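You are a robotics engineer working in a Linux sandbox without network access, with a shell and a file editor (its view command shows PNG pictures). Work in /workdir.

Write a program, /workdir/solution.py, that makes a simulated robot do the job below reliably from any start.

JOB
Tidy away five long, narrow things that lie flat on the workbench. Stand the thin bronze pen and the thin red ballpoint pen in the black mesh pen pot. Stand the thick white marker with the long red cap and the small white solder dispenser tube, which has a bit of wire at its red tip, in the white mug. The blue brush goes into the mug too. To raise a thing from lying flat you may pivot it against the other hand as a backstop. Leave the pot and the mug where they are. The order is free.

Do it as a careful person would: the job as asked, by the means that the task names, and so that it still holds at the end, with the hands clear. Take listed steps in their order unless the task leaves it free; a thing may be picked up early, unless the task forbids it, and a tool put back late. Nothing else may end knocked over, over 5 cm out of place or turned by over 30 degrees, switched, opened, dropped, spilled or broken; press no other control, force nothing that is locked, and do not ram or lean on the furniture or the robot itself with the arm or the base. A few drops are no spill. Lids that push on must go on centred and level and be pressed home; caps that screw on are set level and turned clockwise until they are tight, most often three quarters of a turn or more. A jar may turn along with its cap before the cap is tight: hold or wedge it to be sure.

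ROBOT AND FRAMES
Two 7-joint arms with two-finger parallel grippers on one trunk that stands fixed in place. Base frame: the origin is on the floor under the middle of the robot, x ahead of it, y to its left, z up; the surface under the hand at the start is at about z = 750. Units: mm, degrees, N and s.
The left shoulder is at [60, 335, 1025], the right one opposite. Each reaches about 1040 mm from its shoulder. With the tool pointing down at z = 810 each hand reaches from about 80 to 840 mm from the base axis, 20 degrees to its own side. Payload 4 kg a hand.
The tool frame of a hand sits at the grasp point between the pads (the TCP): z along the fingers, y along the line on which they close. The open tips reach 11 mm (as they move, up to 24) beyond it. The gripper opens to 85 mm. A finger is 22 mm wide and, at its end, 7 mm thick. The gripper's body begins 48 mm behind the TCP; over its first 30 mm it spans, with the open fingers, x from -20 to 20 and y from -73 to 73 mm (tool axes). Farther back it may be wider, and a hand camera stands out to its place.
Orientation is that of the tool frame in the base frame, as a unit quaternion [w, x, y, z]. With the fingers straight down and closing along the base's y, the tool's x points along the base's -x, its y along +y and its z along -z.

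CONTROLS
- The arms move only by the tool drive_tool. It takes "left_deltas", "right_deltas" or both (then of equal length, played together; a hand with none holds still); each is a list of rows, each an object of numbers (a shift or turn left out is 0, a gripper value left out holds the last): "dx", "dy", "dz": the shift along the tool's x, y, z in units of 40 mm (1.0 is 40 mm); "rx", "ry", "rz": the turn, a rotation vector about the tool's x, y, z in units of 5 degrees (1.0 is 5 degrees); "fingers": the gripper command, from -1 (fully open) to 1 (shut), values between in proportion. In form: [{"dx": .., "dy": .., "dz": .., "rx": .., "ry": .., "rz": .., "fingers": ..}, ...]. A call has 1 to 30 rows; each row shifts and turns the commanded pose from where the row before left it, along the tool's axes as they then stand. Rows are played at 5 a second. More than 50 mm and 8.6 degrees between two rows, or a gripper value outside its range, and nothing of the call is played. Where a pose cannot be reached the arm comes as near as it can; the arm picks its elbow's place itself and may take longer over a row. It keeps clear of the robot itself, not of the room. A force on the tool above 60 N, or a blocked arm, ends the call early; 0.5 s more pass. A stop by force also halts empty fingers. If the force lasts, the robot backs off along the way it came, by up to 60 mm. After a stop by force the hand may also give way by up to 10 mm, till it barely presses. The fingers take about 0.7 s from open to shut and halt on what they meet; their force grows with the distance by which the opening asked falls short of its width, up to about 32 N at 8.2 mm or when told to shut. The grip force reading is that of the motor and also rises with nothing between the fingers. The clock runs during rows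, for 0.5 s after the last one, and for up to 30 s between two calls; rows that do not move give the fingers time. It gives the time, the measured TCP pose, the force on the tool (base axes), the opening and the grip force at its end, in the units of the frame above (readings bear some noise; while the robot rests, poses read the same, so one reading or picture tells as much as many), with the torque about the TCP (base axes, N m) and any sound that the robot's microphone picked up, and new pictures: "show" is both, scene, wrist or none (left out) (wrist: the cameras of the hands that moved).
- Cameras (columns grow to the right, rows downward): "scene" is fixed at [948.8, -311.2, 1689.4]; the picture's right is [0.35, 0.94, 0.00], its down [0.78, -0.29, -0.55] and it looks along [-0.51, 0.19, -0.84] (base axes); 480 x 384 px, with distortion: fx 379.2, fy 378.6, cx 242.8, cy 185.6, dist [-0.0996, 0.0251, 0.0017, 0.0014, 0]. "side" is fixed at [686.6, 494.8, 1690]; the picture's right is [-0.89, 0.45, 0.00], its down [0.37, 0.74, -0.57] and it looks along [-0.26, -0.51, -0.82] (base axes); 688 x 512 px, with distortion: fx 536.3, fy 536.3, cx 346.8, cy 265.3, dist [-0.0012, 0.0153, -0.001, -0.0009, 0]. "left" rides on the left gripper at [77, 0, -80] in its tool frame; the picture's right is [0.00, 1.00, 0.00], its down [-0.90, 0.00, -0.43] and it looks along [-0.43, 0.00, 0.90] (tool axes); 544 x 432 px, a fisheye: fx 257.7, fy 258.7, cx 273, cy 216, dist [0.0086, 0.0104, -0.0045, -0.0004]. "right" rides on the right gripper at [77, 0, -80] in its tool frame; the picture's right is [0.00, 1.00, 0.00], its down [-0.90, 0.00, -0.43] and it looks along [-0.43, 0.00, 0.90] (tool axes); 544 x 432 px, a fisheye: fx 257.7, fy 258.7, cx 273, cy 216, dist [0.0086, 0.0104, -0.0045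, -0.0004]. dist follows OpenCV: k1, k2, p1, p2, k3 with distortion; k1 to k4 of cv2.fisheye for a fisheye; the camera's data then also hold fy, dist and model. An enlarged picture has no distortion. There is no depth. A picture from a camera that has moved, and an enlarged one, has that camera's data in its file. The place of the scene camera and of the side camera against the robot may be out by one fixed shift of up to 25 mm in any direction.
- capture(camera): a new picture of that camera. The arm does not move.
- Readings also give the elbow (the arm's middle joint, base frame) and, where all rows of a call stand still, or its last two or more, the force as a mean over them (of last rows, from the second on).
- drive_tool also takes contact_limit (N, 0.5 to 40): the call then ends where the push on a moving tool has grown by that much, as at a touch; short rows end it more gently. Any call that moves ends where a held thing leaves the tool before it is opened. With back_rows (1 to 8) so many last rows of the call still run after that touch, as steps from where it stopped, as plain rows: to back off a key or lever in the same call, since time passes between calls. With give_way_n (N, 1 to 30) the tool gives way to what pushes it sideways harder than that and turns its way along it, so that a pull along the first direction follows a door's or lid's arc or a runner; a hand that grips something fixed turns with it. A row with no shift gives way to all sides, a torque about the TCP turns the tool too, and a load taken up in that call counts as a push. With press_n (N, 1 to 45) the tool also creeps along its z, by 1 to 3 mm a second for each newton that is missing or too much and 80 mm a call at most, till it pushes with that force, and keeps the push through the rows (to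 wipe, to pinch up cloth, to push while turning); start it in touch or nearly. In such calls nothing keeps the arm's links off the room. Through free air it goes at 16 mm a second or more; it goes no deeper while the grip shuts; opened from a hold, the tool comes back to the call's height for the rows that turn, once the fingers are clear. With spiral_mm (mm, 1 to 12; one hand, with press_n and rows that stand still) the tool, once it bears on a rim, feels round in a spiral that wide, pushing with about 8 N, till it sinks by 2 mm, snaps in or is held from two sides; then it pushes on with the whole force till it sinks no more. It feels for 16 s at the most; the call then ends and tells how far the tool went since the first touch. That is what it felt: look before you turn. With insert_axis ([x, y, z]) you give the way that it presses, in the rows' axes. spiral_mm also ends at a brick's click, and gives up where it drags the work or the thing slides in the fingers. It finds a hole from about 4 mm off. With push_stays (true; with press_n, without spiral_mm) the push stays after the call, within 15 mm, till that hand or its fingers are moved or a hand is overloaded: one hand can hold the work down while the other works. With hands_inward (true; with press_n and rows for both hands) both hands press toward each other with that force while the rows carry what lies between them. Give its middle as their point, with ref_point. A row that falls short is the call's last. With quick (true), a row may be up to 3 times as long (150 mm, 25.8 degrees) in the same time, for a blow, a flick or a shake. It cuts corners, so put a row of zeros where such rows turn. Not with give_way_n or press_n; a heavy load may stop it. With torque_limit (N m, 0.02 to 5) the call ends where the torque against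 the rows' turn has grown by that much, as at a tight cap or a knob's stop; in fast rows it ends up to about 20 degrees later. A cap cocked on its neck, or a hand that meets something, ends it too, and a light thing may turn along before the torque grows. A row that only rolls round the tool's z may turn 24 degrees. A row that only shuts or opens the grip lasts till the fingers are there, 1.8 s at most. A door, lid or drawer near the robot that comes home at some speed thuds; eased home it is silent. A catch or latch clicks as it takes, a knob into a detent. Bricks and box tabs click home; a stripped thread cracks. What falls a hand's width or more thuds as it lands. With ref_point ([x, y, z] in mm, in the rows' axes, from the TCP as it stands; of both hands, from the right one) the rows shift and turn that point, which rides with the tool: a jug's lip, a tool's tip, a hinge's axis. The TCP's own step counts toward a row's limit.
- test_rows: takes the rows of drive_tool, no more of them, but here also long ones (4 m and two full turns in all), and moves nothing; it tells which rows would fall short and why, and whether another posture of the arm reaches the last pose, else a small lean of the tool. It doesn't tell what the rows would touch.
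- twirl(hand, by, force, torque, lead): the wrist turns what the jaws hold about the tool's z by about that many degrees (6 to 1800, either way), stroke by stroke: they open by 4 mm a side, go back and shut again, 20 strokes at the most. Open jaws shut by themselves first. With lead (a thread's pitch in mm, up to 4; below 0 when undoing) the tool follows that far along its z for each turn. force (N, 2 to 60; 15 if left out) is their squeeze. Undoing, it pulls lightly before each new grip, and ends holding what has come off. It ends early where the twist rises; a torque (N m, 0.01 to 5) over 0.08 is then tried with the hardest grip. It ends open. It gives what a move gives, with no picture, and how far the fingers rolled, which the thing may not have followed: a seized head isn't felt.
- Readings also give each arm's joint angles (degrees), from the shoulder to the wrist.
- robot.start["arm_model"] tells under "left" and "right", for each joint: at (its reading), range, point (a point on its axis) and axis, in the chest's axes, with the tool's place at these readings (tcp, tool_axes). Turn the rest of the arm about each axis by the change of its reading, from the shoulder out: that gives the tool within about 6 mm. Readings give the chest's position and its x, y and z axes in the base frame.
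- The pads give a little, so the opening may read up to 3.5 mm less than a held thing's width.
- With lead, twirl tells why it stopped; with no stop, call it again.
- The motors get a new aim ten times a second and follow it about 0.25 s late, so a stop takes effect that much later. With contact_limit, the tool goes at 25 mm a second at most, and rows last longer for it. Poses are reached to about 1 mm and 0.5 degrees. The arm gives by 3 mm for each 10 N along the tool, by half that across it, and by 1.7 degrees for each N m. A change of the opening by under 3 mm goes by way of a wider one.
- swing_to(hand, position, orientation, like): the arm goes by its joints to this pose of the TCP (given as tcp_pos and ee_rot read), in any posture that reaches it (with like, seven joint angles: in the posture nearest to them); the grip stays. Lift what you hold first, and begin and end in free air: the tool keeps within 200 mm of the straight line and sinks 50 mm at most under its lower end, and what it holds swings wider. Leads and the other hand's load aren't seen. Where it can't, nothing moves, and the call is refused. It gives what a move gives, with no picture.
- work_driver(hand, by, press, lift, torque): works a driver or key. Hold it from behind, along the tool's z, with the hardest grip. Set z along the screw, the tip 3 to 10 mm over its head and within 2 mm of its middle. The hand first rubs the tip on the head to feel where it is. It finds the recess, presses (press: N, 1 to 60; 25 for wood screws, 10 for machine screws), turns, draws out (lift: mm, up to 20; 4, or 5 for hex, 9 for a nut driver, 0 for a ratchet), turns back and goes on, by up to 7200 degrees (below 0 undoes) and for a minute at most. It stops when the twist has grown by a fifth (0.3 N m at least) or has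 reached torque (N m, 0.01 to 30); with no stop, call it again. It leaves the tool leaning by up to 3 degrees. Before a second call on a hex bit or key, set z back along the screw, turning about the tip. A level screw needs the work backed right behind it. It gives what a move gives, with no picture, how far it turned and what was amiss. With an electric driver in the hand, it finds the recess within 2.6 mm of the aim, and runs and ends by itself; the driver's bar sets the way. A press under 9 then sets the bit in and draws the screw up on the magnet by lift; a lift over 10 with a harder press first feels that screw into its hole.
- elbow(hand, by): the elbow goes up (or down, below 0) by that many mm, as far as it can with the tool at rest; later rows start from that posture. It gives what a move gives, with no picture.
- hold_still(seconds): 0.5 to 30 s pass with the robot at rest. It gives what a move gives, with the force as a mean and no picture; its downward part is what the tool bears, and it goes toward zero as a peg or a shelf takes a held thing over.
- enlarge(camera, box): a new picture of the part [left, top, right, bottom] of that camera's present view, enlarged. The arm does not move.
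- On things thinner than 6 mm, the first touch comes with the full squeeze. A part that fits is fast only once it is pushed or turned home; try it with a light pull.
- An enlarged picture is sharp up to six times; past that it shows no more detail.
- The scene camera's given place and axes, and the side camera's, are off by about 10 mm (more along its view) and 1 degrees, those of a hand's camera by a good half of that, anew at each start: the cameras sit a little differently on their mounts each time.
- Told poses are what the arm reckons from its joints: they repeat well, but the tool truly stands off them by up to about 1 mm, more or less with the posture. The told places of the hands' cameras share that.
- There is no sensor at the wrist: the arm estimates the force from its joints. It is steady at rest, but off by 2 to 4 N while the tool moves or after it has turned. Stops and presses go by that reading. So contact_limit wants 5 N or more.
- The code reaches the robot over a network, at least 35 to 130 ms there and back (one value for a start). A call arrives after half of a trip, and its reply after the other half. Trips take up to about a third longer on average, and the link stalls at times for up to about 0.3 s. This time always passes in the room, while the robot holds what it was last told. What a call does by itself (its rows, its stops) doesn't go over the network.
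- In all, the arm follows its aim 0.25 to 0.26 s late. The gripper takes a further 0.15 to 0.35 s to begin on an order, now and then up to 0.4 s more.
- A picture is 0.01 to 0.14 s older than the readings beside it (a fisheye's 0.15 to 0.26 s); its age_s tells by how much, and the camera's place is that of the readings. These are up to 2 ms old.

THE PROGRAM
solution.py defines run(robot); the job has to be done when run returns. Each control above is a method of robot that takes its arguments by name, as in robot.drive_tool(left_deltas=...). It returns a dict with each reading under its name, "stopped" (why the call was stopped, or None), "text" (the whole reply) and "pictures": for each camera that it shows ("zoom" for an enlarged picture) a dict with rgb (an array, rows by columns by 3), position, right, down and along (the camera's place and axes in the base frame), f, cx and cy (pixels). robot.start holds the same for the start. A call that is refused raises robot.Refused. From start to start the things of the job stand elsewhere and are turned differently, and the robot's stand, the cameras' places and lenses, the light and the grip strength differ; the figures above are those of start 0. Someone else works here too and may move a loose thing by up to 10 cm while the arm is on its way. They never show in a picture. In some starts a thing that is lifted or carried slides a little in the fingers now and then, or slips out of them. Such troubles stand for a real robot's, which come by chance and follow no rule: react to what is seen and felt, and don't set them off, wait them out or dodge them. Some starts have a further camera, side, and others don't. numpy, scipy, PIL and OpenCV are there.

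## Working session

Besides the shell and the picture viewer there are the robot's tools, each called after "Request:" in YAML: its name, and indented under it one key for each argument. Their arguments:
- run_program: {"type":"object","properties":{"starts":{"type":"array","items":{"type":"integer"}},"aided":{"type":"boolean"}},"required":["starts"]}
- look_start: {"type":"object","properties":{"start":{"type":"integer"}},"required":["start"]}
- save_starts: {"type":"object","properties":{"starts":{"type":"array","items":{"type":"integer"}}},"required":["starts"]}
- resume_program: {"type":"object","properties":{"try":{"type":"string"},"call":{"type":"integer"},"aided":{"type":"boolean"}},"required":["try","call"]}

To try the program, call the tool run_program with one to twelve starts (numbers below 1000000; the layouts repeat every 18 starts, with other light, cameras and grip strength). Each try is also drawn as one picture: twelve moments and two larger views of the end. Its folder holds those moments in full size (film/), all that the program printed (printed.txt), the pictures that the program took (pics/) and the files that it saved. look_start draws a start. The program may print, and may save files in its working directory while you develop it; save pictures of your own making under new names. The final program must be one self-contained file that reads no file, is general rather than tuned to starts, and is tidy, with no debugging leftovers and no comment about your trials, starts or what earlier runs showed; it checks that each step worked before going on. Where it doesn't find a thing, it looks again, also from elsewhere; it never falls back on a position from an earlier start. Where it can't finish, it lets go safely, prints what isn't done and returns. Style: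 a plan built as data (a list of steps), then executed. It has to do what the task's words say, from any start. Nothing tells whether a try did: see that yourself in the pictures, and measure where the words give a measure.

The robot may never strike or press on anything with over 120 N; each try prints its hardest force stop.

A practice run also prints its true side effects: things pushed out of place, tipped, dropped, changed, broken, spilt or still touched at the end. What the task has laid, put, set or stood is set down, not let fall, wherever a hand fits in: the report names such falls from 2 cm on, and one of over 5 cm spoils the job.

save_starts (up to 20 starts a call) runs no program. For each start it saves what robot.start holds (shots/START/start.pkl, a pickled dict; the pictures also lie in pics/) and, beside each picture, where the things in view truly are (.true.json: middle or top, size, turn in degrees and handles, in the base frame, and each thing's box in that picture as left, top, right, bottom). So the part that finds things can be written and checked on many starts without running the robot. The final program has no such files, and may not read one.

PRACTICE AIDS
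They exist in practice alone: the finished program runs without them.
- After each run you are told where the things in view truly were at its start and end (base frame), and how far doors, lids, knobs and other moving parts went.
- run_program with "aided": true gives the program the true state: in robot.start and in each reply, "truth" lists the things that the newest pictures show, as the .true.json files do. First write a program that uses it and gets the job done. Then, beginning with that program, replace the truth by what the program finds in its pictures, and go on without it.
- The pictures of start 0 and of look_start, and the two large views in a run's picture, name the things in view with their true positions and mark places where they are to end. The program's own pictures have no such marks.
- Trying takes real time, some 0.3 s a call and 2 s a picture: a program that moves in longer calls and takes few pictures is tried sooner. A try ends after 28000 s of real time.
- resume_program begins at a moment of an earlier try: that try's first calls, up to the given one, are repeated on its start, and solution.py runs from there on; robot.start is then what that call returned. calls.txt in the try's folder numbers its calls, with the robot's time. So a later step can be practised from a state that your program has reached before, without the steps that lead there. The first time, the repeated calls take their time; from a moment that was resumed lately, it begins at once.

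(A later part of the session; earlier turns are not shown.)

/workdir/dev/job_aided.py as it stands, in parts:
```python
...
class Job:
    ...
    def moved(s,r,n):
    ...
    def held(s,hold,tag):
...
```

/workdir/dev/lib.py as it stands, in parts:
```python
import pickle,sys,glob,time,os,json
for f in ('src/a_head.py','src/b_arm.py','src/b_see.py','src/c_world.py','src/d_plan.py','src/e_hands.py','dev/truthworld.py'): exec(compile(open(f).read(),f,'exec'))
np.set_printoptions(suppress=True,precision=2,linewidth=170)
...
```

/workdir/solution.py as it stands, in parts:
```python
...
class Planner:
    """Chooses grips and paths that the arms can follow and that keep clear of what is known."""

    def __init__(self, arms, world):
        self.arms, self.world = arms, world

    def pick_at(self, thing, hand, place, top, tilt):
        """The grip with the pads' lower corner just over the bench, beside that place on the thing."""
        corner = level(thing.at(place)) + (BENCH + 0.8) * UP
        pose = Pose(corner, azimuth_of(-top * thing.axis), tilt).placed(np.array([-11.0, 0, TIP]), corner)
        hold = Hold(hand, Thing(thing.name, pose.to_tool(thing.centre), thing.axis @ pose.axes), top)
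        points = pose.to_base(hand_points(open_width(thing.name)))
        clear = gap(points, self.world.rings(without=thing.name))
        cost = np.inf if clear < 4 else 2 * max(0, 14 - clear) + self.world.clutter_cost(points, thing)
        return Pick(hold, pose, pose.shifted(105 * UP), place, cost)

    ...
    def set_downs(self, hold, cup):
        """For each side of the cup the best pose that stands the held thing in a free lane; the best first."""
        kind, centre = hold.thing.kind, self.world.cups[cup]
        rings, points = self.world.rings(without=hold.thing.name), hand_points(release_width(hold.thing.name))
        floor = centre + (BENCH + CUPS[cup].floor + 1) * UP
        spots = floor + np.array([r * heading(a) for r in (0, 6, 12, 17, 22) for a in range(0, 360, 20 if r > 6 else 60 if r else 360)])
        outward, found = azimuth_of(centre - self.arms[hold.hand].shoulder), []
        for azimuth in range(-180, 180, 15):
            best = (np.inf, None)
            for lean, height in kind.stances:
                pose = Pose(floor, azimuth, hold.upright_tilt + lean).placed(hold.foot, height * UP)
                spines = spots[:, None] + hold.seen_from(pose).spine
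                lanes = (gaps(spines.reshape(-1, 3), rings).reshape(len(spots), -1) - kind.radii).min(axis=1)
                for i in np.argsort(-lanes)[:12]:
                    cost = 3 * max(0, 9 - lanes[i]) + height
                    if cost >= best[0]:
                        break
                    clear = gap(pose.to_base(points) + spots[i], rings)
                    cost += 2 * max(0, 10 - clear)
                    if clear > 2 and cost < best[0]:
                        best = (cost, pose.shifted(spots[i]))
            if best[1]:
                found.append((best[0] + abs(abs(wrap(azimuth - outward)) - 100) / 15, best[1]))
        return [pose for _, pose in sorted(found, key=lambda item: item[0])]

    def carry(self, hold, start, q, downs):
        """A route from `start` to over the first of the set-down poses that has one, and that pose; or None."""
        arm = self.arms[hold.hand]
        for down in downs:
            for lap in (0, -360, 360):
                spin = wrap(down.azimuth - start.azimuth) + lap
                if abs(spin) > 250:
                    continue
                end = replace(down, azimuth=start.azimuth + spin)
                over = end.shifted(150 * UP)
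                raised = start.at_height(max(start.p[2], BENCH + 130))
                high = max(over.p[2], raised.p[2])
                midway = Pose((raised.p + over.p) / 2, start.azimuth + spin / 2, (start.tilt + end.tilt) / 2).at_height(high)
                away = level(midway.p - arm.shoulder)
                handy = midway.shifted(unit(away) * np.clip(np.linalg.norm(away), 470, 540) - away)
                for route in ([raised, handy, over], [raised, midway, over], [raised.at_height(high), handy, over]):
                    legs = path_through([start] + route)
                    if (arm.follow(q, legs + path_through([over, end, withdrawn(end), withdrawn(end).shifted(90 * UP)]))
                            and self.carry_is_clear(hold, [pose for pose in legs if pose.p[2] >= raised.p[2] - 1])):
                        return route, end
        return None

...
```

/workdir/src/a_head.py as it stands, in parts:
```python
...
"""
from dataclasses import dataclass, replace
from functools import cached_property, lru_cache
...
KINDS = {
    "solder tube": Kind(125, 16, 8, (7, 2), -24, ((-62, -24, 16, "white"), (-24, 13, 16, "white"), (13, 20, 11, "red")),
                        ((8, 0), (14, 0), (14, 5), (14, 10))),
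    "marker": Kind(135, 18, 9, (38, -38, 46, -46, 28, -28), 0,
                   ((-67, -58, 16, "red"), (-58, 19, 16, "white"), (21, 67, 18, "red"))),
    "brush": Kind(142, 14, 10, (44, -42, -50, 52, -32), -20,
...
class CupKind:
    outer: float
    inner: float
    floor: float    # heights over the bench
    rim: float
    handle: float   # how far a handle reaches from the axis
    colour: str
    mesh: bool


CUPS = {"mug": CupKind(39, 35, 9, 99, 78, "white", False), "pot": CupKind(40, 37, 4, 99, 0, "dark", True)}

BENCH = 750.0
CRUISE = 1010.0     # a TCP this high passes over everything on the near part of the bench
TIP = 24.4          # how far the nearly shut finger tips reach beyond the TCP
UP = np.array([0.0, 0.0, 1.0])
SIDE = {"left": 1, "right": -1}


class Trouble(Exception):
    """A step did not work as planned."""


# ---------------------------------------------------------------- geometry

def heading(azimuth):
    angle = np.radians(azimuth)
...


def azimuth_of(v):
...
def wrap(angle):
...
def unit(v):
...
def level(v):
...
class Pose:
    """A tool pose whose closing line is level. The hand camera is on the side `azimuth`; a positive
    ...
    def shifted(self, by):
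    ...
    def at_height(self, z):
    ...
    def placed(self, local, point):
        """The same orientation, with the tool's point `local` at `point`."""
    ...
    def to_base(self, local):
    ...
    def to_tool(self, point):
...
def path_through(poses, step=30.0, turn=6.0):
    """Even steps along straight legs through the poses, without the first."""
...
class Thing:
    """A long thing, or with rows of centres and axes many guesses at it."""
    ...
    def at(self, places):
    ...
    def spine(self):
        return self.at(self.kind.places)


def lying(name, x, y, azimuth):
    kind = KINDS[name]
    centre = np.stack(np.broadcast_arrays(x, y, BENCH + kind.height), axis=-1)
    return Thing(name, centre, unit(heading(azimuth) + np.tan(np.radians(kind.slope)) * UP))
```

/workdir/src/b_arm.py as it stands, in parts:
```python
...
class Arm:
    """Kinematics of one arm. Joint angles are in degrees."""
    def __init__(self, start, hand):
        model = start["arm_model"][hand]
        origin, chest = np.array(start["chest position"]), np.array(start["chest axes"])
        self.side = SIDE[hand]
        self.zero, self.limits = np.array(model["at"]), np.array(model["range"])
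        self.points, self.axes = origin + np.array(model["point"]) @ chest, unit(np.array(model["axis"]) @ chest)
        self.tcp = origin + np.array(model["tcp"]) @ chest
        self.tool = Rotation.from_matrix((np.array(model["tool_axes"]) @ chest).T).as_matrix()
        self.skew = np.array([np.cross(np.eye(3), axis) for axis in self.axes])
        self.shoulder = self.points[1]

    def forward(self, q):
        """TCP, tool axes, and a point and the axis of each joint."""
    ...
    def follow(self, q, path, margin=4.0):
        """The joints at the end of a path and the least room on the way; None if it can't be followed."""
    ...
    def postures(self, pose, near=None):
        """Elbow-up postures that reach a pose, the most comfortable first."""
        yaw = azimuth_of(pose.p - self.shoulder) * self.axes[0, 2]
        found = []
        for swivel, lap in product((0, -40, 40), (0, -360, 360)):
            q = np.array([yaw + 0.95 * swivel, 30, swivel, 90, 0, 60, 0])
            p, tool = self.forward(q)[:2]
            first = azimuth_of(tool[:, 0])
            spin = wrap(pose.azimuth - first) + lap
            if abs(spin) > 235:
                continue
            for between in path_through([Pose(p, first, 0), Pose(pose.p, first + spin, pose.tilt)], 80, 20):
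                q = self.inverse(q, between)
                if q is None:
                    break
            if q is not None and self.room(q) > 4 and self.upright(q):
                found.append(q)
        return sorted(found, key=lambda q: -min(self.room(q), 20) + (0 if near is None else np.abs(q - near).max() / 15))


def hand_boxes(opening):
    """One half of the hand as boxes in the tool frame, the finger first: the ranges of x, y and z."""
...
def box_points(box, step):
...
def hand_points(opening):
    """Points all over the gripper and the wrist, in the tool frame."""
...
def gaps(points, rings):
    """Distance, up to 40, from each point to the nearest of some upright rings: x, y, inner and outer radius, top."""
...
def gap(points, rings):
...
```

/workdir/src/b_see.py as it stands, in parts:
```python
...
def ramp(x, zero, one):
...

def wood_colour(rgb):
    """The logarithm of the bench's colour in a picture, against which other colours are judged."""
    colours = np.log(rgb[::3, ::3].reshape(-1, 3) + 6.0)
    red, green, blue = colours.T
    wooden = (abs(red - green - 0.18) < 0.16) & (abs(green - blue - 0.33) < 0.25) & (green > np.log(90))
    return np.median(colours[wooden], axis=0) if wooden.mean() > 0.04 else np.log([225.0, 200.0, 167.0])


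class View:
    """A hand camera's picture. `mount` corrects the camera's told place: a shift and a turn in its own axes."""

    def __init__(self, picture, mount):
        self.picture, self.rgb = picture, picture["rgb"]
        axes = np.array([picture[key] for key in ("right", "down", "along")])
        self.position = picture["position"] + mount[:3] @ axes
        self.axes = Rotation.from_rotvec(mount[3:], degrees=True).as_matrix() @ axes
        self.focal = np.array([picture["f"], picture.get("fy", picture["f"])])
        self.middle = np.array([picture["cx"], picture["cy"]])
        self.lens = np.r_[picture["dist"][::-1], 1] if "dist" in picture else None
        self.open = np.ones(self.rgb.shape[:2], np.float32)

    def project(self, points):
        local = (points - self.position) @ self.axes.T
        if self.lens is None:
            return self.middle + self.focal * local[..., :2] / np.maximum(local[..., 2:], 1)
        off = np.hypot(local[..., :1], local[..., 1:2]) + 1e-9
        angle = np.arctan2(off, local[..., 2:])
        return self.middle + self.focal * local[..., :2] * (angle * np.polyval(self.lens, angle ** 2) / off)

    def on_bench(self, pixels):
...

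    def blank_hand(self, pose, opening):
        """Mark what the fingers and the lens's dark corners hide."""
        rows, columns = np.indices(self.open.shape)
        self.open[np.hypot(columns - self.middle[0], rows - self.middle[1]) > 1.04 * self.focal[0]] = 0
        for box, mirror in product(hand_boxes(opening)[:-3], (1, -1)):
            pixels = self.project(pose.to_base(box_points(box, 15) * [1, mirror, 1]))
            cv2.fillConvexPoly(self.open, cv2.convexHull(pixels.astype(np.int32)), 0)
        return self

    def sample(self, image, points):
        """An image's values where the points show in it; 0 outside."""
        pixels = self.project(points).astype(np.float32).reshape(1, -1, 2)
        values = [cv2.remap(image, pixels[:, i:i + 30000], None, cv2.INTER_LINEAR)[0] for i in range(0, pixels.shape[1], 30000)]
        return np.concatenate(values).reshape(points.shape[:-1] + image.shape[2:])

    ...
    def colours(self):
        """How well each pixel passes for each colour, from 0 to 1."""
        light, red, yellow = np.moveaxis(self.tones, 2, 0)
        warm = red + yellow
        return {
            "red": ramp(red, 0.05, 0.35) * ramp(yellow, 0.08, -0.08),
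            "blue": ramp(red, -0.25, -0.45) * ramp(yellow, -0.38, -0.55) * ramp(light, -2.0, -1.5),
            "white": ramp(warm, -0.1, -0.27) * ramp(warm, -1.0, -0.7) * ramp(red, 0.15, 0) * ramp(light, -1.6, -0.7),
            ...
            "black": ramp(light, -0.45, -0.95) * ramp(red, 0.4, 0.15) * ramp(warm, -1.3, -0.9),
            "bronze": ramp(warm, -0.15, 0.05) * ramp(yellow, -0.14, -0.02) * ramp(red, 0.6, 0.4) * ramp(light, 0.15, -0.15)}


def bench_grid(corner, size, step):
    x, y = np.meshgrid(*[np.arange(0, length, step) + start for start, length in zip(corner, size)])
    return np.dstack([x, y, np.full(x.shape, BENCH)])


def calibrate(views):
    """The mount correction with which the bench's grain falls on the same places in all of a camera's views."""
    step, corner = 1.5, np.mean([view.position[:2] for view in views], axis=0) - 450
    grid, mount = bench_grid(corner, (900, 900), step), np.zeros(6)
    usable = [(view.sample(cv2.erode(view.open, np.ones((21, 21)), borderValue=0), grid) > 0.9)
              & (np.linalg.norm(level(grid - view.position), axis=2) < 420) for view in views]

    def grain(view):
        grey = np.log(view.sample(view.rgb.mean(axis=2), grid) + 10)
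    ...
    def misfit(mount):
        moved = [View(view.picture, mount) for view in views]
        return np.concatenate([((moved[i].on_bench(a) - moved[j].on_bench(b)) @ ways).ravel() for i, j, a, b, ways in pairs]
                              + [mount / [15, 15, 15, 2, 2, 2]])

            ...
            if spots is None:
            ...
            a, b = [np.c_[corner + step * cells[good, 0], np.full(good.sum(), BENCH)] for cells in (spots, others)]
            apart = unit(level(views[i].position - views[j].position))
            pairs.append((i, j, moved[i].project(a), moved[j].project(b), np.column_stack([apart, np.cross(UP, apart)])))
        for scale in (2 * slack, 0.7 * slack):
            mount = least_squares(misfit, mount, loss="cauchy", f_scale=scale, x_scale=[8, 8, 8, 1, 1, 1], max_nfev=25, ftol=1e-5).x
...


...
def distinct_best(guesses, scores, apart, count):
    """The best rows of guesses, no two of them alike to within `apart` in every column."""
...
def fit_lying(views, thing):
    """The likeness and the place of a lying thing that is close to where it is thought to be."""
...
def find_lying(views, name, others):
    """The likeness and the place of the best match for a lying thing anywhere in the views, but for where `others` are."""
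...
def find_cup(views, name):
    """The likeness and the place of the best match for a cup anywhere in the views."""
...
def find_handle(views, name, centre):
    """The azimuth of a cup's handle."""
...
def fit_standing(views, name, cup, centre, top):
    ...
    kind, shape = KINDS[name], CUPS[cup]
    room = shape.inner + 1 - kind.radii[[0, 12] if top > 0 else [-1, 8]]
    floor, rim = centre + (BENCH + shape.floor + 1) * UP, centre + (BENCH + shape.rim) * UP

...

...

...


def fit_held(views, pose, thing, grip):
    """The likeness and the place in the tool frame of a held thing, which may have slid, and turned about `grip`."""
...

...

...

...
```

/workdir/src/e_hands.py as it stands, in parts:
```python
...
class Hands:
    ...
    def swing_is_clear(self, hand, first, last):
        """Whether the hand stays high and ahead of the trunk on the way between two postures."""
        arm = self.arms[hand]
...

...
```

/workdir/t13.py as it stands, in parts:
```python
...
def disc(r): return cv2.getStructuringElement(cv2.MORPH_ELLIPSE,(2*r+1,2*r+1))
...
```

```bash
cd /workdir; export OMP_NUM_THREADS=1; cp -r src src_v2; python - <<'E'
s=open('src/a_head.py').read()
s=s.replace('CupKind(39, 35, 9, 99, 78','CupKind(39, 35, 9, 98, 78').replace('CupKind(40, 37, 4, 99, 0','CupKind(40, 37, 4, 97, 0')
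s=s.replace('''    mesh: bool

''','''    mesh: bool
    evident: float  # the likeness from which it counts as seen

''').replace('"white", False)','"white", False, 0.3)').replace('"dark", True)','"dark", True, 0.45)')
s=s.replace('''UP = np.array([0.0, 0.0, 1.0])
''','''CAMERA = np.array([77.0, 0.0, -80.0])   # in the tool frame
UP = np.array([0.0, 0.0, 1.0])
''')
s=s.replace('''SIDE = {"left": 1, "right": -1}
''','''SIDE = {"left": 1, "right": -1}

# Rounds of views over the bench, the second for looking again: x, y, azimuth and tilt of the hand.
TOURS = [
    {"right": [(400, -170, 90, 10), (600, -380, 20, 22), (560, -120, 0, 15)],
     "left": [(400, 170, -90, 10), (480, 380, -20, 12), (560, 90, 0, 15)]},
    {"right": [(400, -360, 30, 10), (580, -300, -50, 12), (380, -40, 10, 15)],
     "left": [(360, 400, 30, 12), (560, 330, 50, 15), (380, 180, -10, 15)]},
]
''')
s=s.replace('''        return self.at(self.kind.places)

''','''        return self.at(self.kind.places)

    def slipped(self, grip, along, turn):
        """The held thing, in the tool frame, after it has slid along itself and turned about the place `grip`."""
        angle = np.radians(turn)[..., None]
        axis = np.cos(angle) * self.axis + np.sin(angle) * np.cross([0, 1, 0], self.axis)
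        return Thing(self.name, self.at(grip) + axis * (along - grip)[..., None], axis)

''')
open('src/a_head.py','w').write(s)

s=open('src/b_see.py').read()
s=s.replace('''    def __init__(self, picture, mount):
        self.picture, self.rgb = picture, picture["rgb"]
''','''    def __init__(self, picture, mount):
        self.picture, self.mount, self.rgb = picture, mount, picture["rgb"]
''')
a=s.index('    def blank_hand'); b=s.index('    def sample')
s=s[:a]+'''    def paint(self, mask, centres, radii, value):
        """Set a mask where these balls show."""
        scales = self.focal[0] / np.linalg.norm(centres - self.position, axis=1)
        ahead = (centres - self.position) @ self.axes[2] > 0
        for pixel, radius in zip(self.project(centres[ahead]).round(), (radii * scales)[ahead]):
            cv2.circle(mask, tuple(np.int32(pixel)), round(radius), value, -1)

    def without(self, things):
        """The same view, blind where these things show."""
        view = copy(self)
        view.open = self.open.copy()
        for thing in things:
            self.paint(view.open, thing.spine, thing.kind.radii + 1, 0)
        return view

    @cached_property
    def open(self):
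        """1 where neither the fingers nor the lens's dark corners are in the way."""
        rows, columns = np.indices(self.rgb.shape[:2])
        if self.lens is None:
            return np.ones(rows.shape, np.float32)
        mask = np.float32(np.hypot(columns - self.middle[0], rows - self.middle[1]) < 1.04 * self.focal[0])
        for box, mirror in product(hand_boxes(self.picture["opening"])[:-3], (1, -1)):
            pixels = self.project(self.from_tool(box_points(box, 15) * [1, mirror, 1]))
            cv2.fillConvexPoly(mask, cv2.convexHull(pixels.astype(np.int32)), 0)
        return mask

    def from_tool(self, points):
        return self.picture["tcp"] + points @ self.picture["tool"].T

'''+s[b:]
s=s.replace('''        self.open = np.ones(self.rgb.shape[:2], np.float32)

    def project''','''
    def project''')
s=s.replace('''ramp(light, 0.15, -0.15)}
''','''ramp(light, 0.15, -0.15)}

    @cached_property
    def bare(self):
        """Masks of the bare wood and of the bare dark mat."""
        light, red, yellow = np.moveaxis(self.tones, 2, 0)
        around = (cv2.medianBlur(np.uint8(np.clip(128 + 100 * self.tones, 0, 255)), 21) - 127.5) / 100
        lighter, redder, yellower = np.moveaxis(cv2.GaussianBlur(self.tones - around, None, 0.7), 2, 0)
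        wood = ((light > -0.75) & (abs(red) < 0.2) & (yellow < 0.35) & (red + yellow > -0.3 - 1.2 * np.maximum(light, 0))
                & (lighter > -0.2) & (redder + yellower + 0.7 * lighter > -0.085))
        wood = cv2.morphologyEx(np.uint8(wood), cv2.MORPH_OPEN, disc(2))
        _, blots, sizes, _ = cv2.connectedComponentsWithStats(1 - wood)
        mat = (light < -1.2) & (red + yellow < -0.9) & (abs(light - cv2.blur(light, (7, 7))) < 0.25)
        mat = cv2.dilate(cv2.morphologyEx(np.uint8(mat), cv2.MORPH_OPEN, disc(9)), disc(7))
        return wood | (sizes[:, cv2.CC_STAT_AREA] < 6)[blots], mat
''')
s=s.replace('''def wood_colour''','''def disc(radius):
    return cv2.getStructuringElement(cv2.MORPH_ELLIPSE, (2 * radius + 1, 2 * radius + 1))


def wood_colour''')
s=s.replace('''np.concatenate([((moved[i].on_bench(a) - moved[j].on_bench(b)) @ ways).ravel() for i, j, a, b, ways in pairs]''','''np.concatenate([(moved[i].on_bench(a) - moved[j].on_bench(b))[:, :2].ravel() for i, j, a, b in pairs]''')
s=s.replace('''            apart = unit(level(views[i].position - views[j].position))
            pairs.append((i, j, moved[i].project(a), moved[j].project(b), np.column_stack([apart, np.cross(UP, apart)])))
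''','''            pairs.append((i, j, moved[i].project(a), moved[j].project(b)))
''')
s=s.replace("room = shape.inner + 1 - kind.radii[[0, 12] if top > 0 else [-1, 8]]","room = shape.inner + 1 - kind.radii[[0, 14] if top > 0 else [-1, 6]]")
a=s.index('def fit_held')
s=s[:a]+'''def edges_along(view, held):
    """The pattern of ends, bands and print along a held thing, which is given in the tool frame."""
    kind = held.kind
    places = np.arange(-kind.length / 2 - 6, kind.length / 2 + 7)
    radii = np.interp(places, kind.places, kind.radii)[:, None]
    face = np.cross([0, 1, 0], held.axis)
    face = face * np.sign(face @ CAMERA)[..., None]
    points = held.centre[..., None, :] + places[:, None] * held.axis[..., None, :] + 0.7 * radii * face[..., None, :]
    tones = np.mean([view.sample(view.tones, view.from_tool(points + radii * [0, side, 0])) for side in (-0.45, -0.15, 0.15, 0.45)], axis=0)
    steps = (((tones[..., 2:, :] - tones[..., :-2, :]) * [1, 1.6, 1.6]) ** 2).sum(axis=-1)
    edges = steps / (steps + 0.04)
    return unit(edges - edges.mean(axis=-1, keepdims=True))


def fit_held(view, pattern, held, grip):
    """How well a held thing shows the pattern that it had when it was gripped, and where it now sits in the hand."""
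    along, turn = np.array(list(product(np.arange(-24.0, 25), np.arange(-36, 36.1, 0.75)))).T
    scores = edges_along(view, held.slipped(grip, along, turn)) @ pattern
    best = (scores - 0.06 * np.log1p((along ** 2 + turn ** 2) / 9)).argmax()
    return scores[best], held.slipped(grip, along[best], turn[best])


'''
open('src/b_see.py','w').write(s)
s=open('src/a_head.py').read()
s=s.replace("from dataclasses import","from copy import copy\nfrom dataclasses import")
open('src/a_head.py','w').write(s)
E
cat > src/c_world.py <<'E'
# ---------------------------------------------------------------- what is known of the bench

class World:
    """The cups and the five things by their shapes; all else as the space that no view has shown to be empty."""
    CORNER, SIZE, CELL = np.array([150.0, -750.0]), (950, 1500), 3.0

    def __init__(self):
        self.cups = {}      # name -> its axis, [x, y, 0]
        self.handles = {}   # cup -> the azimuth of its handle
        self.things = {}    # name -> Thing, where it was last seen
        self.inside = {}    # name -> the cup it stands in
        self.sights = []    # views, each with the distance of its pixels from what is not bare
        self.edge = 0.0     # x of the bench's near edge
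        self.bulk = self.wood = None    # maps: the distance into clutter, and into bare wood

    def rings(self, without=None):
        """The cups and the things as upright rings: x, y, inner and outer radius, top."""
        rows = [(-1e4, 0, 0, 0, BENCH)]
        for name, centre in self.cups.items():
            cup = CUPS[name]
            rows.append((*centre[:2], cup.inner, cup.outer, BENCH + cup.rim))
            for reach in np.arange(cup.outer + 12, cup.handle, 8):
                rows.append((*(centre + reach * heading(self.handles[name]))[:2], -1e3, 12, BENCH + cup.rim - 6))
        for name, thing in self.things.items():
            if name != without:
                rows += [(x, y, -1e3, radius, z + radius) for (x, y, z), radius in zip(thing.spine, thing.kind.radii)]
        return np.array(rows)

    def chart(self, views):
        """Add what these views show to be empty: all between a camera and the bare bench, or the floor before it."""
        grid = bench_grid(self.CORNER, self.SIZE, self.CELL)
        balls = np.array([(x, y, z, 1.1 * outer + 7) for x, y, _, outer, top in self.rings()
                          for z in np.arange(top - outer / 2, BENCH, -outer - 5)]).reshape(-1, 4)
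        wood = np.zeros(grid.shape[:2], np.uint8)
        for view in views:
            wood |= (view.sample(view.bare[0] * view.open, grid) > 0.5) & (np.linalg.norm(grid - view.position, axis=2) < 560)
        self.edge = grid[0, np.argmax(wood[(grid[:, 0, 1] > 0) & (grid[:, 0, 1] < 400)].mean(axis=0) > 0.4), 0]
        for view in views:
            floor = view.on_bench(np.dstack(np.indices(view.open.shape)[::-1]) + 0.01)
            empty = view.bare[0] | view.bare[1] | ((floor[..., 0] < self.edge + 10) & (floor[..., 1] > -440))
            view.paint(empty, balls[:, :3], balls[:, 3], 1)
            empty = cv2.erode(empty * np.uint8(view.open), disc(1), borderValue=0)
            self.sights.append((view, cv2.distanceTransform(empty, cv2.DIST_L2, 3) + empty))
        for thing in self.things.values():
            cv2.line(wood, *map(tuple, np.int32((thing.spine[[0, -1], :2] - self.CORNER) / self.CELL)), 1, 10)
        clear = np.uint8(self.clearance(grid) > 1)
        self.bulk, self.wood = [self.CELL * cv2.distanceTransform(mask, cv2.DIST_L2, 3) for mask in (1 - clear, wood & clear)]

    def read(self, chart, points):
        cells = np.int32((points[..., :2] - self.CORNER) / self.CELL + 0.5).clip(0, np.array(chart.shape[::-1]) - 1)
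        return chart[cells[..., 1], cells[..., 0]]

    def clearance(self, points):
        """How much empty space has been seen around each point."""
        return np.max([view.sample(apart, points) * np.linalg.norm(points - view.position, axis=-1) / view.focal[0]
                       for view, apart in self.sights], axis=0)

    def clutter_risk(self, points):
        """From 0 to 1, the risk that one of the points meets something else. Wide things are taken to be tall."""
        points = points[points[:, 0] > self.edge]
        heights = np.maximum(0, points[:, 2] - BENCH) / (38 + 3 * self.read(self.bulk, points))
        points, weights = points[heights < 3], 1 / (1 + heights[heights < 3] ** 3)
        return float((weights * ramp(self.clearance(points), 7, 1)).max()) if len(points) else 0.0

    def free_places(self, thing):
        """Ways to lay the thing on bare wood, the handiest first."""
        x, y, azimuth = np.array(list(product(self.edge + np.arange(85, 440, 25), range(-450, 480, 25), (90, -90, 135, -135, 45, -45)))).T
        spots = lying(thing.name, x, y, azimuth)
        lines = spots.centre[:, None] + np.linspace(-80, 80, 9)[:, None] * spots.axis[:, None]
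        rooms = np.minimum(self.read(self.wood, lines).min(axis=1), 60)
        costs = np.linalg.norm(spots.centre - thing.centre, axis=1) - 4 * rooms + 50 * (abs(azimuth) != 90)
        rings = self.rings(without=thing.name)
        good = [i for i in np.flatnonzero(rooms > 28) if gap(lines[i], rings) > 35]
        return [lying(thing.name, *spot) for spot in distinct_best(np.c_[x, y, azimuth][good], -costs[good], (45, 45, 20), 80)]


E
cat > src/d_plan.py <<'E'
# ---------------------------------------------------------------- planning

@dataclass(frozen=True)
class Hold:
    """A thing in a hand. `thing` is in the tool frame and held at `place`; `top` is 1 if its head is to go on top."""
    hand: str
    thing: Thing
    place: float
    top: int

    @property
    def foot(self):
        return self.thing.at(-self.top * self.thing.kind.length / 2)

    @property
    def upright_tilt(self):
        down = -self.top * self.thing.axis
        return np.degrees(np.arctan2(down[2], down[0])) - 90

    def seen_from(self, pose):
        return Thing(self.thing.name, pose.to_base(self.thing.centre), pose.axes @ self.thing.axis)


@dataclass(frozen=True)
class Pick:
    hold: Hold
    pose: Pose
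    cost: float
    posture: np.ndarray = None  # the joints at the hover pose

    @property
    def hover(self):
        return self.pose.shifted(105 * UP)


def open_width(name):
    return KINDS[name].width + 18


def release_width(name):
    return KINDS[name].width + 7


def withdrawal(pose):
    """The way of the opened fingers off a thing that they have stood in a cup."""
    back = pose.shifted(-35 * pose.axes[:, 2] + 25 * UP)
    return [back, back.shifted(90 * UP)]


def turned_to(start, pose):
    """The pose, with its azimuth counted on from that of `start` either way round; the shorter turn first."""
    spin = wrap(pose.azimuth - start.azimuth)
    return [replace(pose, azimuth=start.azimuth + turn) for turn in (spin, spin - np.copysign(360, spin)) if abs(turn) < 250]


class Planner:
    """Chooses grips and paths that the arms can follow and that keep clear of what is known."""

    def __init__(self, arms, world):
        self.arms, self.world = arms, world

    def ways_up(self, hand, pose, q):
        """Clear ways for an empty hand from a pose to the cruising height: the pose up there, and its joints."""
        arm, rings = self.arms[hand], self.world.rings()
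        inward = unit(level(arm.shoulder - pose.p))
        if pose.p[2] > CRUISE - 25:
            yield pose, q
        for pull, share, rise in product((0, 70), (1, 0.5, 0), (0, 60)):
            high = Pose(pose.at_height(max(pose.p[2], CRUISE + rise)).p + pull * inward, pose.azimuth, share * pose.tilt)
            path = path_through([pose, high])
            reached = arm.follow(q, path)
            if reached and (share == 1 and not pull or all(gap(step.to_base(hand_points(40)), rings) > 5 for step in path)):
                yield high, reached[0]

    def swing_is_clear(self, hand, first, last):
        """Whether the hand stays high and ahead of the trunk on the way between two postures."""
        for u in np.linspace(0, 1, 14)[1:-1]:
            p, axes, joints, _ = self.arms[hand].forward(first + (last - first) * u)
            points = p + hand_points(85)[::5] @ axes.T
            if points[:, 2].min() < BENCH + 175 or points[:, 0].min() < 110 or joints[3, 2] < BENCH + 300:
                return False
        return True

    def transfer(self, hand, start, q, pose, postures):
        """For an empty hand: the pose to rise to, the postures to swing through and the pose to come down from.
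        To and from the far sides it goes by way of a posture that is drawn in, short of the tall gear."""
        rises = list(islice(self.ways_up(hand, start, q), 4))
        far_side = max(abs(start.p[1]), abs(pose.p[1])) > 550
        for drawn_in, goal in product((far_side, not far_side), postures):
            for (high, last), (up, first) in product(self.ways_up(hand, pose, goal), rises):
                stops = [np.array([0, 5, 0, 85, 0, 90, (first[6] + last[6]) / 2])] * drawn_in + [last]
                if all(self.swing_is_clear(hand, a, b) for a, b in zip([first] + stops, stops)):
                    return up, stops, high
        raise Trouble(f"there is no clear way for the {hand} hand")

    def pick_at(self, thing, hand, place, top, tilt):
        """The grip with the pads' lower corner just over the bench, beside that place on the thing."""
        corner = level(thing.at(place)) + (BENCH + 0.8) * UP
        pose = Pose(corner, azimuth_of(-top * thing.axis), tilt).placed(np.array([-11.0, 0, TIP]), corner)
        hold = Hold(hand, Thing(thing.name, pose.to_tool(thing.centre), thing.axis @ pose.axes), place, top)
        points = pose.to_base(hand_points(open_width(thing.name)))
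        clear = gap(points, self.world.rings(without=thing.name))
        return Pick(hold, pose, np.inf if clear < 4 else 2 * max(0, 14 - clear) + 100 * self.world.clutter_risk(points))

    def picks(self, thing, choices):
        """Grips that are clear and in reach, the best first, from (place, top, tilt, cost) choices."""
        found = []
        for place, top, tilt, cost in choices:
            pick = self.pick_at(thing, None, place, top, tilt)
            for hand, side in SIDE.items():
                across = max(0, -side * thing.centre[1])
                if np.isfinite(pick.cost) and across < 260:
                    found.append(replace(pick, hold=replace(pick.hold, hand=hand), cost=pick.cost + cost + across / 15))
        return sorted(found, key=lambda pick: pick.cost)

    def postured(self, pick):
        """The pick in each posture from which the arm gets down to the thing, and up to the cruising height."""
        hand, arm = pick.hold.hand, self.arms[pick.hold.hand]
        if np.linalg.norm(pick.pose.to_base(WRIST) - arm.shoulder) > arm.span:
            return []
        return [replace(pick, posture=q) for q in arm.postures(pick.hover)[:4]
                if arm.follow(q, path_through([pick.hover, pick.pose])) and next(self.ways_up(hand, pick.hover, q), None)]

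    def carry_is_clear(self, hold, path):
        rings = self.world.rings(without=hold.thing.name)
        for pose in path:
            spine, points = hold.seen_from(pose).spine, pose.to_base(hand_points(open_width(hold.thing.name)))
            if gap(points, rings) < 3 or spine[:, 2].min() < BENCH + 25 or gap(spine, rings) < hold.thing.kind.width / 2 + 3:
                return False
        return True

    def set_downs(self, hold, cup, blocked=(), keep=None):
        """For each side of the cup the best pose that stands the held thing in a free lane; the best first.
        `blocked` are points where its foot has met something, `keep` an azimuth to prefer."""
        kind, centre = hold.thing.kind, self.world.cups[cup]
        rings, points = self.world.rings(without=hold.thing.name), hand_points(release_width(hold.thing.name))
        hindrances = np.vstack([rings] + [(x, y, -1e3, 3, z) for x, y, z in blocked])
        floor = centre + (BENCH + CUPS[cup].floor + 1) * UP
        spots = floor + np.array([r * heading(a) for r in (0, 6, 12, 17, 22) for a in range(0, 360, 20 if r > 6 else 60 if r else 360)])
        outward, found = azimuth_of(centre - self.arms[hold.hand].shoulder), []
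        for azimuth in range(-180, 180, 15):
            best = (np.inf, None)
            for lean, height in kind.stances:
                pose = Pose(floor, azimuth, hold.upright_tilt + lean).placed(hold.foot, height * UP)
                spines = spots[:, None] + hold.seen_from(pose).spine
                lanes = (gaps(spines.reshape(-1, 3), hindrances).reshape(len(spots), -1) - kind.radii).min(axis=1)
                for i in np.argsort(-lanes)[:12]:
                    cost = 3 * max(0, 9 - lanes[i]) + height
                    if cost >= best[0]:
                        break
                    clear = gap(pose.to_base(points) + spots[i], rings)
                    cost += 2 * max(0, 10 - clear)
                    if clear > 2 and cost < best[0]:
                        best = (cost, pose.shifted(spots[i]))
            if best[1]:
                awkward = abs(abs(wrap(azimuth - outward)) - 100) / 15 if keep is None else abs(wrap(azimuth - keep)) ** 0.5
                found.append((best[0] + awkward, best[1]))
        return [pose for _, pose in sorted(found, key=lambda item: item[0])]

    def carry(self, hold, start, q, downs):
        """A route from `start` to over the first of the set-down poses that has one, and that pose; or None."""
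        arm = self.arms[hold.hand]
        for end in (end for down in downs for end in turned_to(start, down)):
            over = end.shifted(150 * UP)
            high = max(over.p[2], start.p[2])
            midway = Pose((start.p + over.p) / 2, (start.azimuth + end.azimuth) / 2, (start.tilt + end.tilt) / 2).at_height(high)
            away = level(midway.p - arm.shoulder)
            handy = midway.shifted(unit(away) * np.clip(np.linalg.norm(away), 470, 540) - away)
            routes = [[handy, over], [midway, over], [start.at_height(high), handy, over], [start.at_height(high), midway, over]]
            for route in [[over]] * bool(np.linalg.norm(over.p - start.p) < 60) + routes:
                legs = path_through([start] + route)
                if arm.follow(q, legs + path_through([over, end, *withdrawal(end)])) and self.carry_is_clear(hold, legs):
                    return route, end
        return None

    def standing(self, thing, cup, limit=np.inf, tries=10):
        """The best pick that costs less than `limit` and from which the thing can be stood in the cup; or None."""
        kind = thing.kind
        picks = self.picks(thing, [(place, 1 if place > kind.middle else -1, tilt, 3 * rank + cost)
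                                   for rank, place in enumerate(kind.grips) for tilt, cost in ((52, 0), (44, 3), (36, 12))])
        for ways in islice(filter(None, (self.postured(pick) for pick in picks if pick.cost < limit)), tries):
            downs = self.set_downs(ways[0].hold, cup)
            for pick in ways:
                if self.carry(pick.hold, pick.hover, pick.posture, downs):
                    return pick
        return None

    def laying(self, pick, spot):
        """The route from a pick to over the pose that lays its thing at `spot`, and that pose; or None."""
        hold = pick.hold
        lay = self.pick_at(spot, hold.hand, hold.place, hold.top, pick.pose.tilt)
        for end, height in product(turned_to(pick.pose, lay.pose) if lay.cost < 25 else [], (45, 105, 170)):
            route = [pick.pose.shifted(height * UP), end.shifted(height * UP)]
            path = path_through(route)
            whole = path_through([pick.hover, pick.pose, *route, end, end.shifted(105 * UP)])
            if (self.carry_is_clear(hold, path) and self.arms[hold.hand].follow(pick.posture, whole)
                    and self.world.clutter_risk(np.vstack([hold.seen_from(pose).spine for pose in path])) < 0.15):
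                return route, end
        return None

    def relaying(self, thing, cup, limit=np.inf):
        """A pick from above, a route and a pose that lay the thing where it is easy to stand up; or None."""
        middle = thing.kind.middle
        picks = self.picks(thing, [(middle + shift, top, tilt, abs(shift) / 4 + abs(tilt) / 4)
                                   for shift in (0, 14, -14, 28, -28) for top in (1, -1) for tilt in (0, 14, 28)])
        picks = list(islice((way for pick in picks if pick.cost < limit for way in self.postured(pick)), 8))
        for spot in self.world.free_places(thing) if picks else []:
            for pick in (pick for pick in picks if pick.cost < picks[0].cost + 12):
                way = SIDE[pick.hold.hand] * spot.centre[1] > -260 and self.laying(pick, spot)
                if way:
                    if self.standing(spot, cup, limit=20, tries=2):
                        return pick, *way
                    break
        return None


E
python - <<'E'
s=open('/workdir/src/b_arm.py').read()
s=s.replace('''        self.shoulder = self.points[1]
''','''        self.shoulder = self.points[1]
        self.span = np.linalg.norm(np.diff(self.points[1::2], axis=0), axis=1).sum()
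''')
open('/workdir/src/b_arm.py','w').write(s)
import pickle,numpy as np
st=pickle.load(open('/workdir/shots/0/start.pkl','rb')); m=st['arm_model']['left']; P=np.array(m['point']); print(P, np.linalg.norm(np.diff(P[1::2],axis=0),axis=1),(P[5]-m['tcp'])@np.array(m['tool_axes']).T, m['range'])
E
```

```text
[[  60.   330.  -128.4]
 [  60.4  335.4    0. ]
 [  81.9  340.   209.3]
 [ 100.9  332.1  418.8]
 [ 296.6  263.9  441.7]
 [ 397.   232.2  453.2]
 [ 397.   232.   285.8]] [420.76665742 314.38603659] [-2.4020000e-02  1.6916000e-01 -3.0950006e+02] [[-175.0, 175.0], [-126.0, 126.0], [-175.0, 175.0], [2.0, 145.0], [-175.0, 175.0], [-117.0, 117.0], [-175.0, 175.0]]
```

```bash
cd /workdir; export OMP_NUM_THREADS=1; python - <<'E'
s=open('src/b_arm.py').read()
s=s.replace('''        self.shoulder = self.points[1]
''','''        self.shoulder, self.wrist = self.points[1], (self.points[5] - self.tcp) @ self.tool
''')
s=s.replace('''        yaw = azimuth_of(pose.p - self.shoulder) * self.axes[0, 2]
''','''        if np.linalg.norm(pose.to_base(self.wrist) - self.shoulder) > self.span:
            return []
        yaw = azimuth_of(pose.p - self.shoulder) * self.axes[0, 2]
''')
open('src/b_arm.py','w').write(s)
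s=open('src/d_plan.py').read()
s=s.replace('''        if np.linalg.norm(pick.pose.to_base(WRIST) - arm.shoulder) > arm.span:
            return []
''','')
open('src/d_plan.py','w').write(s)
E
cat > src/e_hands.py <<'E'
# ---------------------------------------------------------------- moving the hands

class Hands:
    """Drives the arms, and keeps the last readings and the commanded poses."""

    def __init__(self, robot):
        self.robot, self.state = robot, robot.start
        self.arms = {hand: Arm(robot.start, hand) for hand in SIDE}
        self.aim = {hand: self.measured(hand) for hand in SIDE}

    def call(self, control, **arguments):
        try:
            return getattr(self.robot, control)(**arguments)
        except self.robot.Refused as refusal:
            raise Trouble(f"{control} was refused: {refusal}") from None

    def measured(self, hand):
        turn = Rotation.from_quat(np.roll(self.state[f"{hand}_ee_rot"], -1))
        return np.array(self.state[f"{hand}_tcp_pos"]), turn.as_matrix()

    def pose(self, hand, near=0.0):
        """The commanded pose, with its azimuth within half a turn of `near`."""
        p, axes = self.aim[hand]
        azimuth = near + wrap(azimuth_of(axes[:, 1]) + 90 - near)
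        return Pose(p, azimuth, np.degrees(np.arctan2(axes[:, 2] @ heading(azimuth), -axes[2, 2])))

    def joints(self, hand):
        return np.array(self.state[f"{hand}_joint angles"])

    def opening(self, hand):
        return self.state[f"{hand}_opening"]

    def drive(self, hand, poses, step=36.0, turn=7.5, **options):
        """Go through the poses on straight legs; return why the arm stopped short, if it did."""
        path = path_through([self.pose(hand, near=poses[0].azimuth), *poses], step, turn)
        for first in range(0, len(path), 30):
            (p, axes), rows = self.aim[hand], []
            for pose in path[first:first + 30]:
                shift = (pose.p - p) @ axes / 40
                spin = Rotation.from_matrix(axes.T @ pose.axes).as_rotvec(degrees=True) / 5
                rows.append(dict(zip(("dx", "dy", "dz", "rx", "ry", "rz"), map(float, [*shift, *spin]))))
                p, axes = pose.p, pose.axes
            self.state = self.call("drive_tool", **{f"{hand}_deltas": rows}, **options)
            reached = self.measured(hand)
            short = np.linalg.norm(reached[0] - p) > 6 or np.abs(reached[1] - axes).max() > 0.06
            stopped = self.state["stopped"] or ("the arm fell short" if short else None)
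            self.aim[hand] = reached if stopped else (p, axes)
            if stopped:
                return stopped
        return None

    def go(self, hand, *poses, **options):
        stopped = self.drive(hand, poses, **options)
        if stopped:
            raise Trouble(f"the {hand} hand did not get there: {stopped}")

    def feel_down(self, hand, pose, force):
        """Go slowly to a pose below, or until something is met; return how much of the way is left."""
        self.drive(hand, [pose], step=5, contact_limit=force)
        return float(np.linalg.norm(self.pose(hand).p - pose.p))

    def fingers(self, hand, opening):
        self.state = self.call("drive_tool", **{f"{hand}_deltas": [{"fingers": float(np.clip(1 - opening / 42.5, -1, 1))}]})

    def swing(self, hand, q):
        """Go to a posture by the joints, on a straight line in joint space."""
        arm, first = self.arms[hand], self.joints(hand)
        count = int(np.ceil(np.abs(q - first).max() / 70 + 1e-6))
        for u in np.arange(1, count + 1) / count:
            between = first + (q - first) * u
            p, axes = arm.forward(between)[:2]
            self.state = self.call("swing_to", hand=hand, position=p.tolist(), like=between.tolist(),
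                                   orientation=np.roll(Rotation.from_matrix(axes).as_quat(), 1).tolist())
            self.aim[hand] = (p, axes)
            if self.state["stopped"] or np.abs(self.joints(hand) - between).max() > 25:
                self.aim[hand] = self.measured(hand)
                raise Trouble(f"the {hand} arm did not swing as planned: {self.state['stopped']}")

    def picture(self, hand, box=None):
        """A picture of a hand's camera or of a part of its view, placed by the arm's own readings."""
        if box is None:
            self.state = self.call("hold_still", seconds=0.5)
            picture = self.call("capture", camera=hand)["pictures"][hand]
        else:
            picture = self.call("enlarge", camera=hand, box=box)["pictures"]["zoom"]
        p, axes = self.measured(hand)
        return {**picture, "position": p + axes @ CAMERA, "tcp": p, "tool": axes, "opening": self.opening(hand)}


E
cat > src/f_job.py <<'E'
# ---------------------------------------------------------------- the job

class Job:
    """The steps of the plan, and what they need."""

    def __init__(self, robot):
        self.hands, self.world = Hands(robot), World()
        self.planner = Planner(self.hands.arms, self.world)
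        self.mounts = {}    # hand -> the correction of its camera's place
        self.active = "right"
        self.hold = None    # what the active hand holds
        self.trail = []     # the poses that it has come through since it gripped that

    def travel(self, hand, pose, posture=None):
        """Take an empty hand to a pose by way of the cruising height, with the other hand out of its way."""
        hands = self.hands
        postures = hands.arms[hand].postures(pose, near=hands.joints(hand)) if posture is None else [posture]
        up, stops, high = self.planner.transfer(hand, hands.pose(hand), hands.joints(hand), pose, postures)
        if np.linalg.norm(up.p - hands.pose(hand).p) > 1:
            hands.go(hand, up)
        for stop in stops:
            hands.swing(hand, stop)
        if high is not pose:
            hands.go(hand, pose)

    def park(self, hand):
        pose = Pose(np.array([280.0, 600 * SIDE[hand], 1100]), -30 * SIDE[hand], 0)
        if np.linalg.norm(self.hands.pose(hand).p - pose.p) > 20:
            self.travel(hand, pose)

    def work_with(self, hand):
        self.park("left" if hand == "right" else "right")
        self.active = hand

    def look(self, hand, box=None):
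        return View(self.hands.picture(hand, box), self.mounts.get(hand, np.zeros(6)))

    def look_from(self, hand, eye):
        """A view downward with the camera at `eye`; None if that is out of reach."""
        arm = self.hands.arms[hand]
        for azimuth, tilt in product((self.hands.pose(hand).azimuth, azimuth_of(eye - arm.shoulder)), (3, 18, 32)):
            pose = Pose(eye, azimuth, tilt).placed(CAMERA, eye)
            if arm.postures(pose):
                self.travel(hand, pose)
                return self.look(hand)
        return None

    def tour(self, viewpoints):
        """Views over the bench from both hands. A hand's first views also calibrate its camera."""
        views = []
        for hand in sorted(SIDE, key=lambda hand: hand != self.active):
            if self.mounts:
                self.work_with(hand)
            taken = []
            for x, y, azimuth, tilt in viewpoints[hand]:
                self.travel(hand, Pose(np.array([x, y, CRUISE + 20]), azimuth, tilt))
                if self.hands.opening(hand) < 80:
                    self.hands.fingers(hand, 85)
                taken.append(self.look(hand))
            if hand not in self.mounts:
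                self.mounts[hand] = calibrate(taken)
            views += [View(view.picture, self.mounts[hand]) for view in taken]
        return views

    def spot(self, views, name):
        """Note where the views show a thing lying, if they do."""
        others = [thing for other, thing in self.world.things.items() if other != name and other not in self.world.inside]
        score, thing = find_lying(views, name, others)
        if score > 0.42:
            self.world.things[name] = thing
            self.world.inside.pop(name, None)
        return score > 0.42

    def survey(self):
        """Find the cups and all that is still to be put away, looking again from elsewhere for what is missing."""
        world, views = self.world, []
        missing = list(CUPS) + [name for name in KINDS if name not in world.inside]
        for name in missing:
            world.things.pop(name, None)
        for viewpoints in TOURS:
            views += self.tour(viewpoints)
            for name in list(missing):
                if name in KINDS:
                    found = self.spot(views, name)
                else:
                    score, centre = find_cup(views, name)
                    found = score > CUPS[name].evident
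                    if found:
                        world.cups[name], world.handles[name] = centre, find_handle(views, name, centre)
                if found:
                    missing.remove(name)
            if not missing:
                break
        world.chart(views)

    def locate(self, name, around):
        """Find a thing that is no longer where it was: first close by, then all over the bench."""
        self.world.things.pop(name, None)
        hand, views = self.active, []
        inward = unit(level(self.hands.arms[hand].shoulder - around))
        for aside in (-60, 60):
            eye = level(around) + 40 * inward + aside * np.cross(UP, inward) + (CRUISE + 110) * UP
            views.append(self.look_from(hand, eye))
            if self.hands.opening(hand) < 80:
                self.hands.fingers(hand, 85)
        if None in views or not self.spot(views, name):
            self.survey()

    def confirm(self, pick):
        """The pick, set right by a close look at its thing."""
        hold = pick.hold
        view, known = self.look(hold.hand), self.world.things[hold.thing.name]
        score, seen = fit_lying([view], fit_lying([view], known)[1])
        if score < 0.3 or np.linalg.norm(seen.spine - known.spine, axis=1).max() > 14:
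            raise Trouble(f"the {known.name} is not where it was")
        self.world.things[known.name] = seen
        better = self.planner.pick_at(seen, hold.hand, hold.place, hold.top, pick.pose.tilt)
        return replace(better, pose=turned_to(pick.pose, better.pose)[0])

    def take(self, pick):
        """Grip a lying thing; return the pattern that it shows in the hand."""
        hands, hand, name = self.hands, pick.hold.hand, pick.hold.thing.name
        self.work_with(hand)
        hands.fingers(hand, open_width(name))
        self.travel(hand, pick.hover, pick.posture)
        pick = self.confirm(pick)
        hands.go(hand, pick.hover, pick.pose.shifted(28 * UP), step=12, contact_limit=8)
        pick = self.confirm(pick)
        hands.go(hand, pick.pose.shifted(24 * UP))
        if hands.feel_down(hand, pick.pose, 6) > 4.5:
            raise Trouble(f"the fingers met something beside the {name}")
        hands.fingers(hand, 0)
        pose, thing = hands.pose(hand, near=pick.pose.azimuth), self.world.things[name]
        self.hold = replace(pick.hold, thing=Thing(name, pose.to_tool(thing.centre), thing.axis @ pose.axes))
        self.trail = [pose]
        self.check_grip()
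        return edges_along(self.look(hand), self.hold.thing)

    def check_grip(self):
        thing = self.hold.thing
        if not 4 < self.hands.opening(self.active) < thing.kind.width + 7:
            raise Trouble(f"the {thing.name} is not in the fingers")

    def bring(self, route):
        for pose in route:
            for leg in path_through([self.trail[-1], pose], 700, 130):
                self.hands.go(self.active, leg)
                self.trail.append(leg)
                self.check_grip()

    def lay_down(self, pose):
        """Lower the held thing onto the bench, and let go."""
        hand, name = self.active, self.hold.thing.name
        self.hands.feel_down(hand, pose, 6)
        self.hands.fingers(hand, open_width(name))
        self.world.things[name], self.hold = self.hold.seen_from(pose), None
        self.hands.go(hand, pose.shifted(105 * UP))

    def free_hand(self):
        """After trouble: take back what is still held the way it came, and leave the fingers open."""
        hands, hand = self.hands, self.active
        if self.hold and hands.opening(hand) > 4:
            for pose in self.trail[:0:-1]:
                hands.drive(hand, [pose])
            self.lay_down(self.trail[0])
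        self.hold = None

    def move_aside(self, pick, route, end):
        """Lay a thing where it is easier to stand up."""
        name = pick.hold.thing.name
        self.take(pick)
        self.bring(route)
        self.lay_down(end)
        self.locate(name, end.p)

    def put_in(self, pick, cup):
        """Grip a thing, turn it upright and stand it in the cup."""
        hands, planner, hand, name = self.hands, self.planner, pick.hold.hand, pick.hold.thing.name
        pattern, gripped = self.take(pick), self.hold.thing
        self.bring([self.trail[0].shifted(105 * UP)])
        blocked, end = [], None
        while len(blocked) < 4:
            here = self.trail[-1]
            downs = planner.set_downs(self.hold, cup, blocked, keep=end and end.azimuth)
            way = planner.carry(self.hold, here, hands.joints(hand), downs)
            if not way:
                raise Trouble(f"there is no way into the {cup} for the {name}")
            self.bring(way[0])
            if end is None or self.unchecked:
                pass
E
```

```text
(no output)
```

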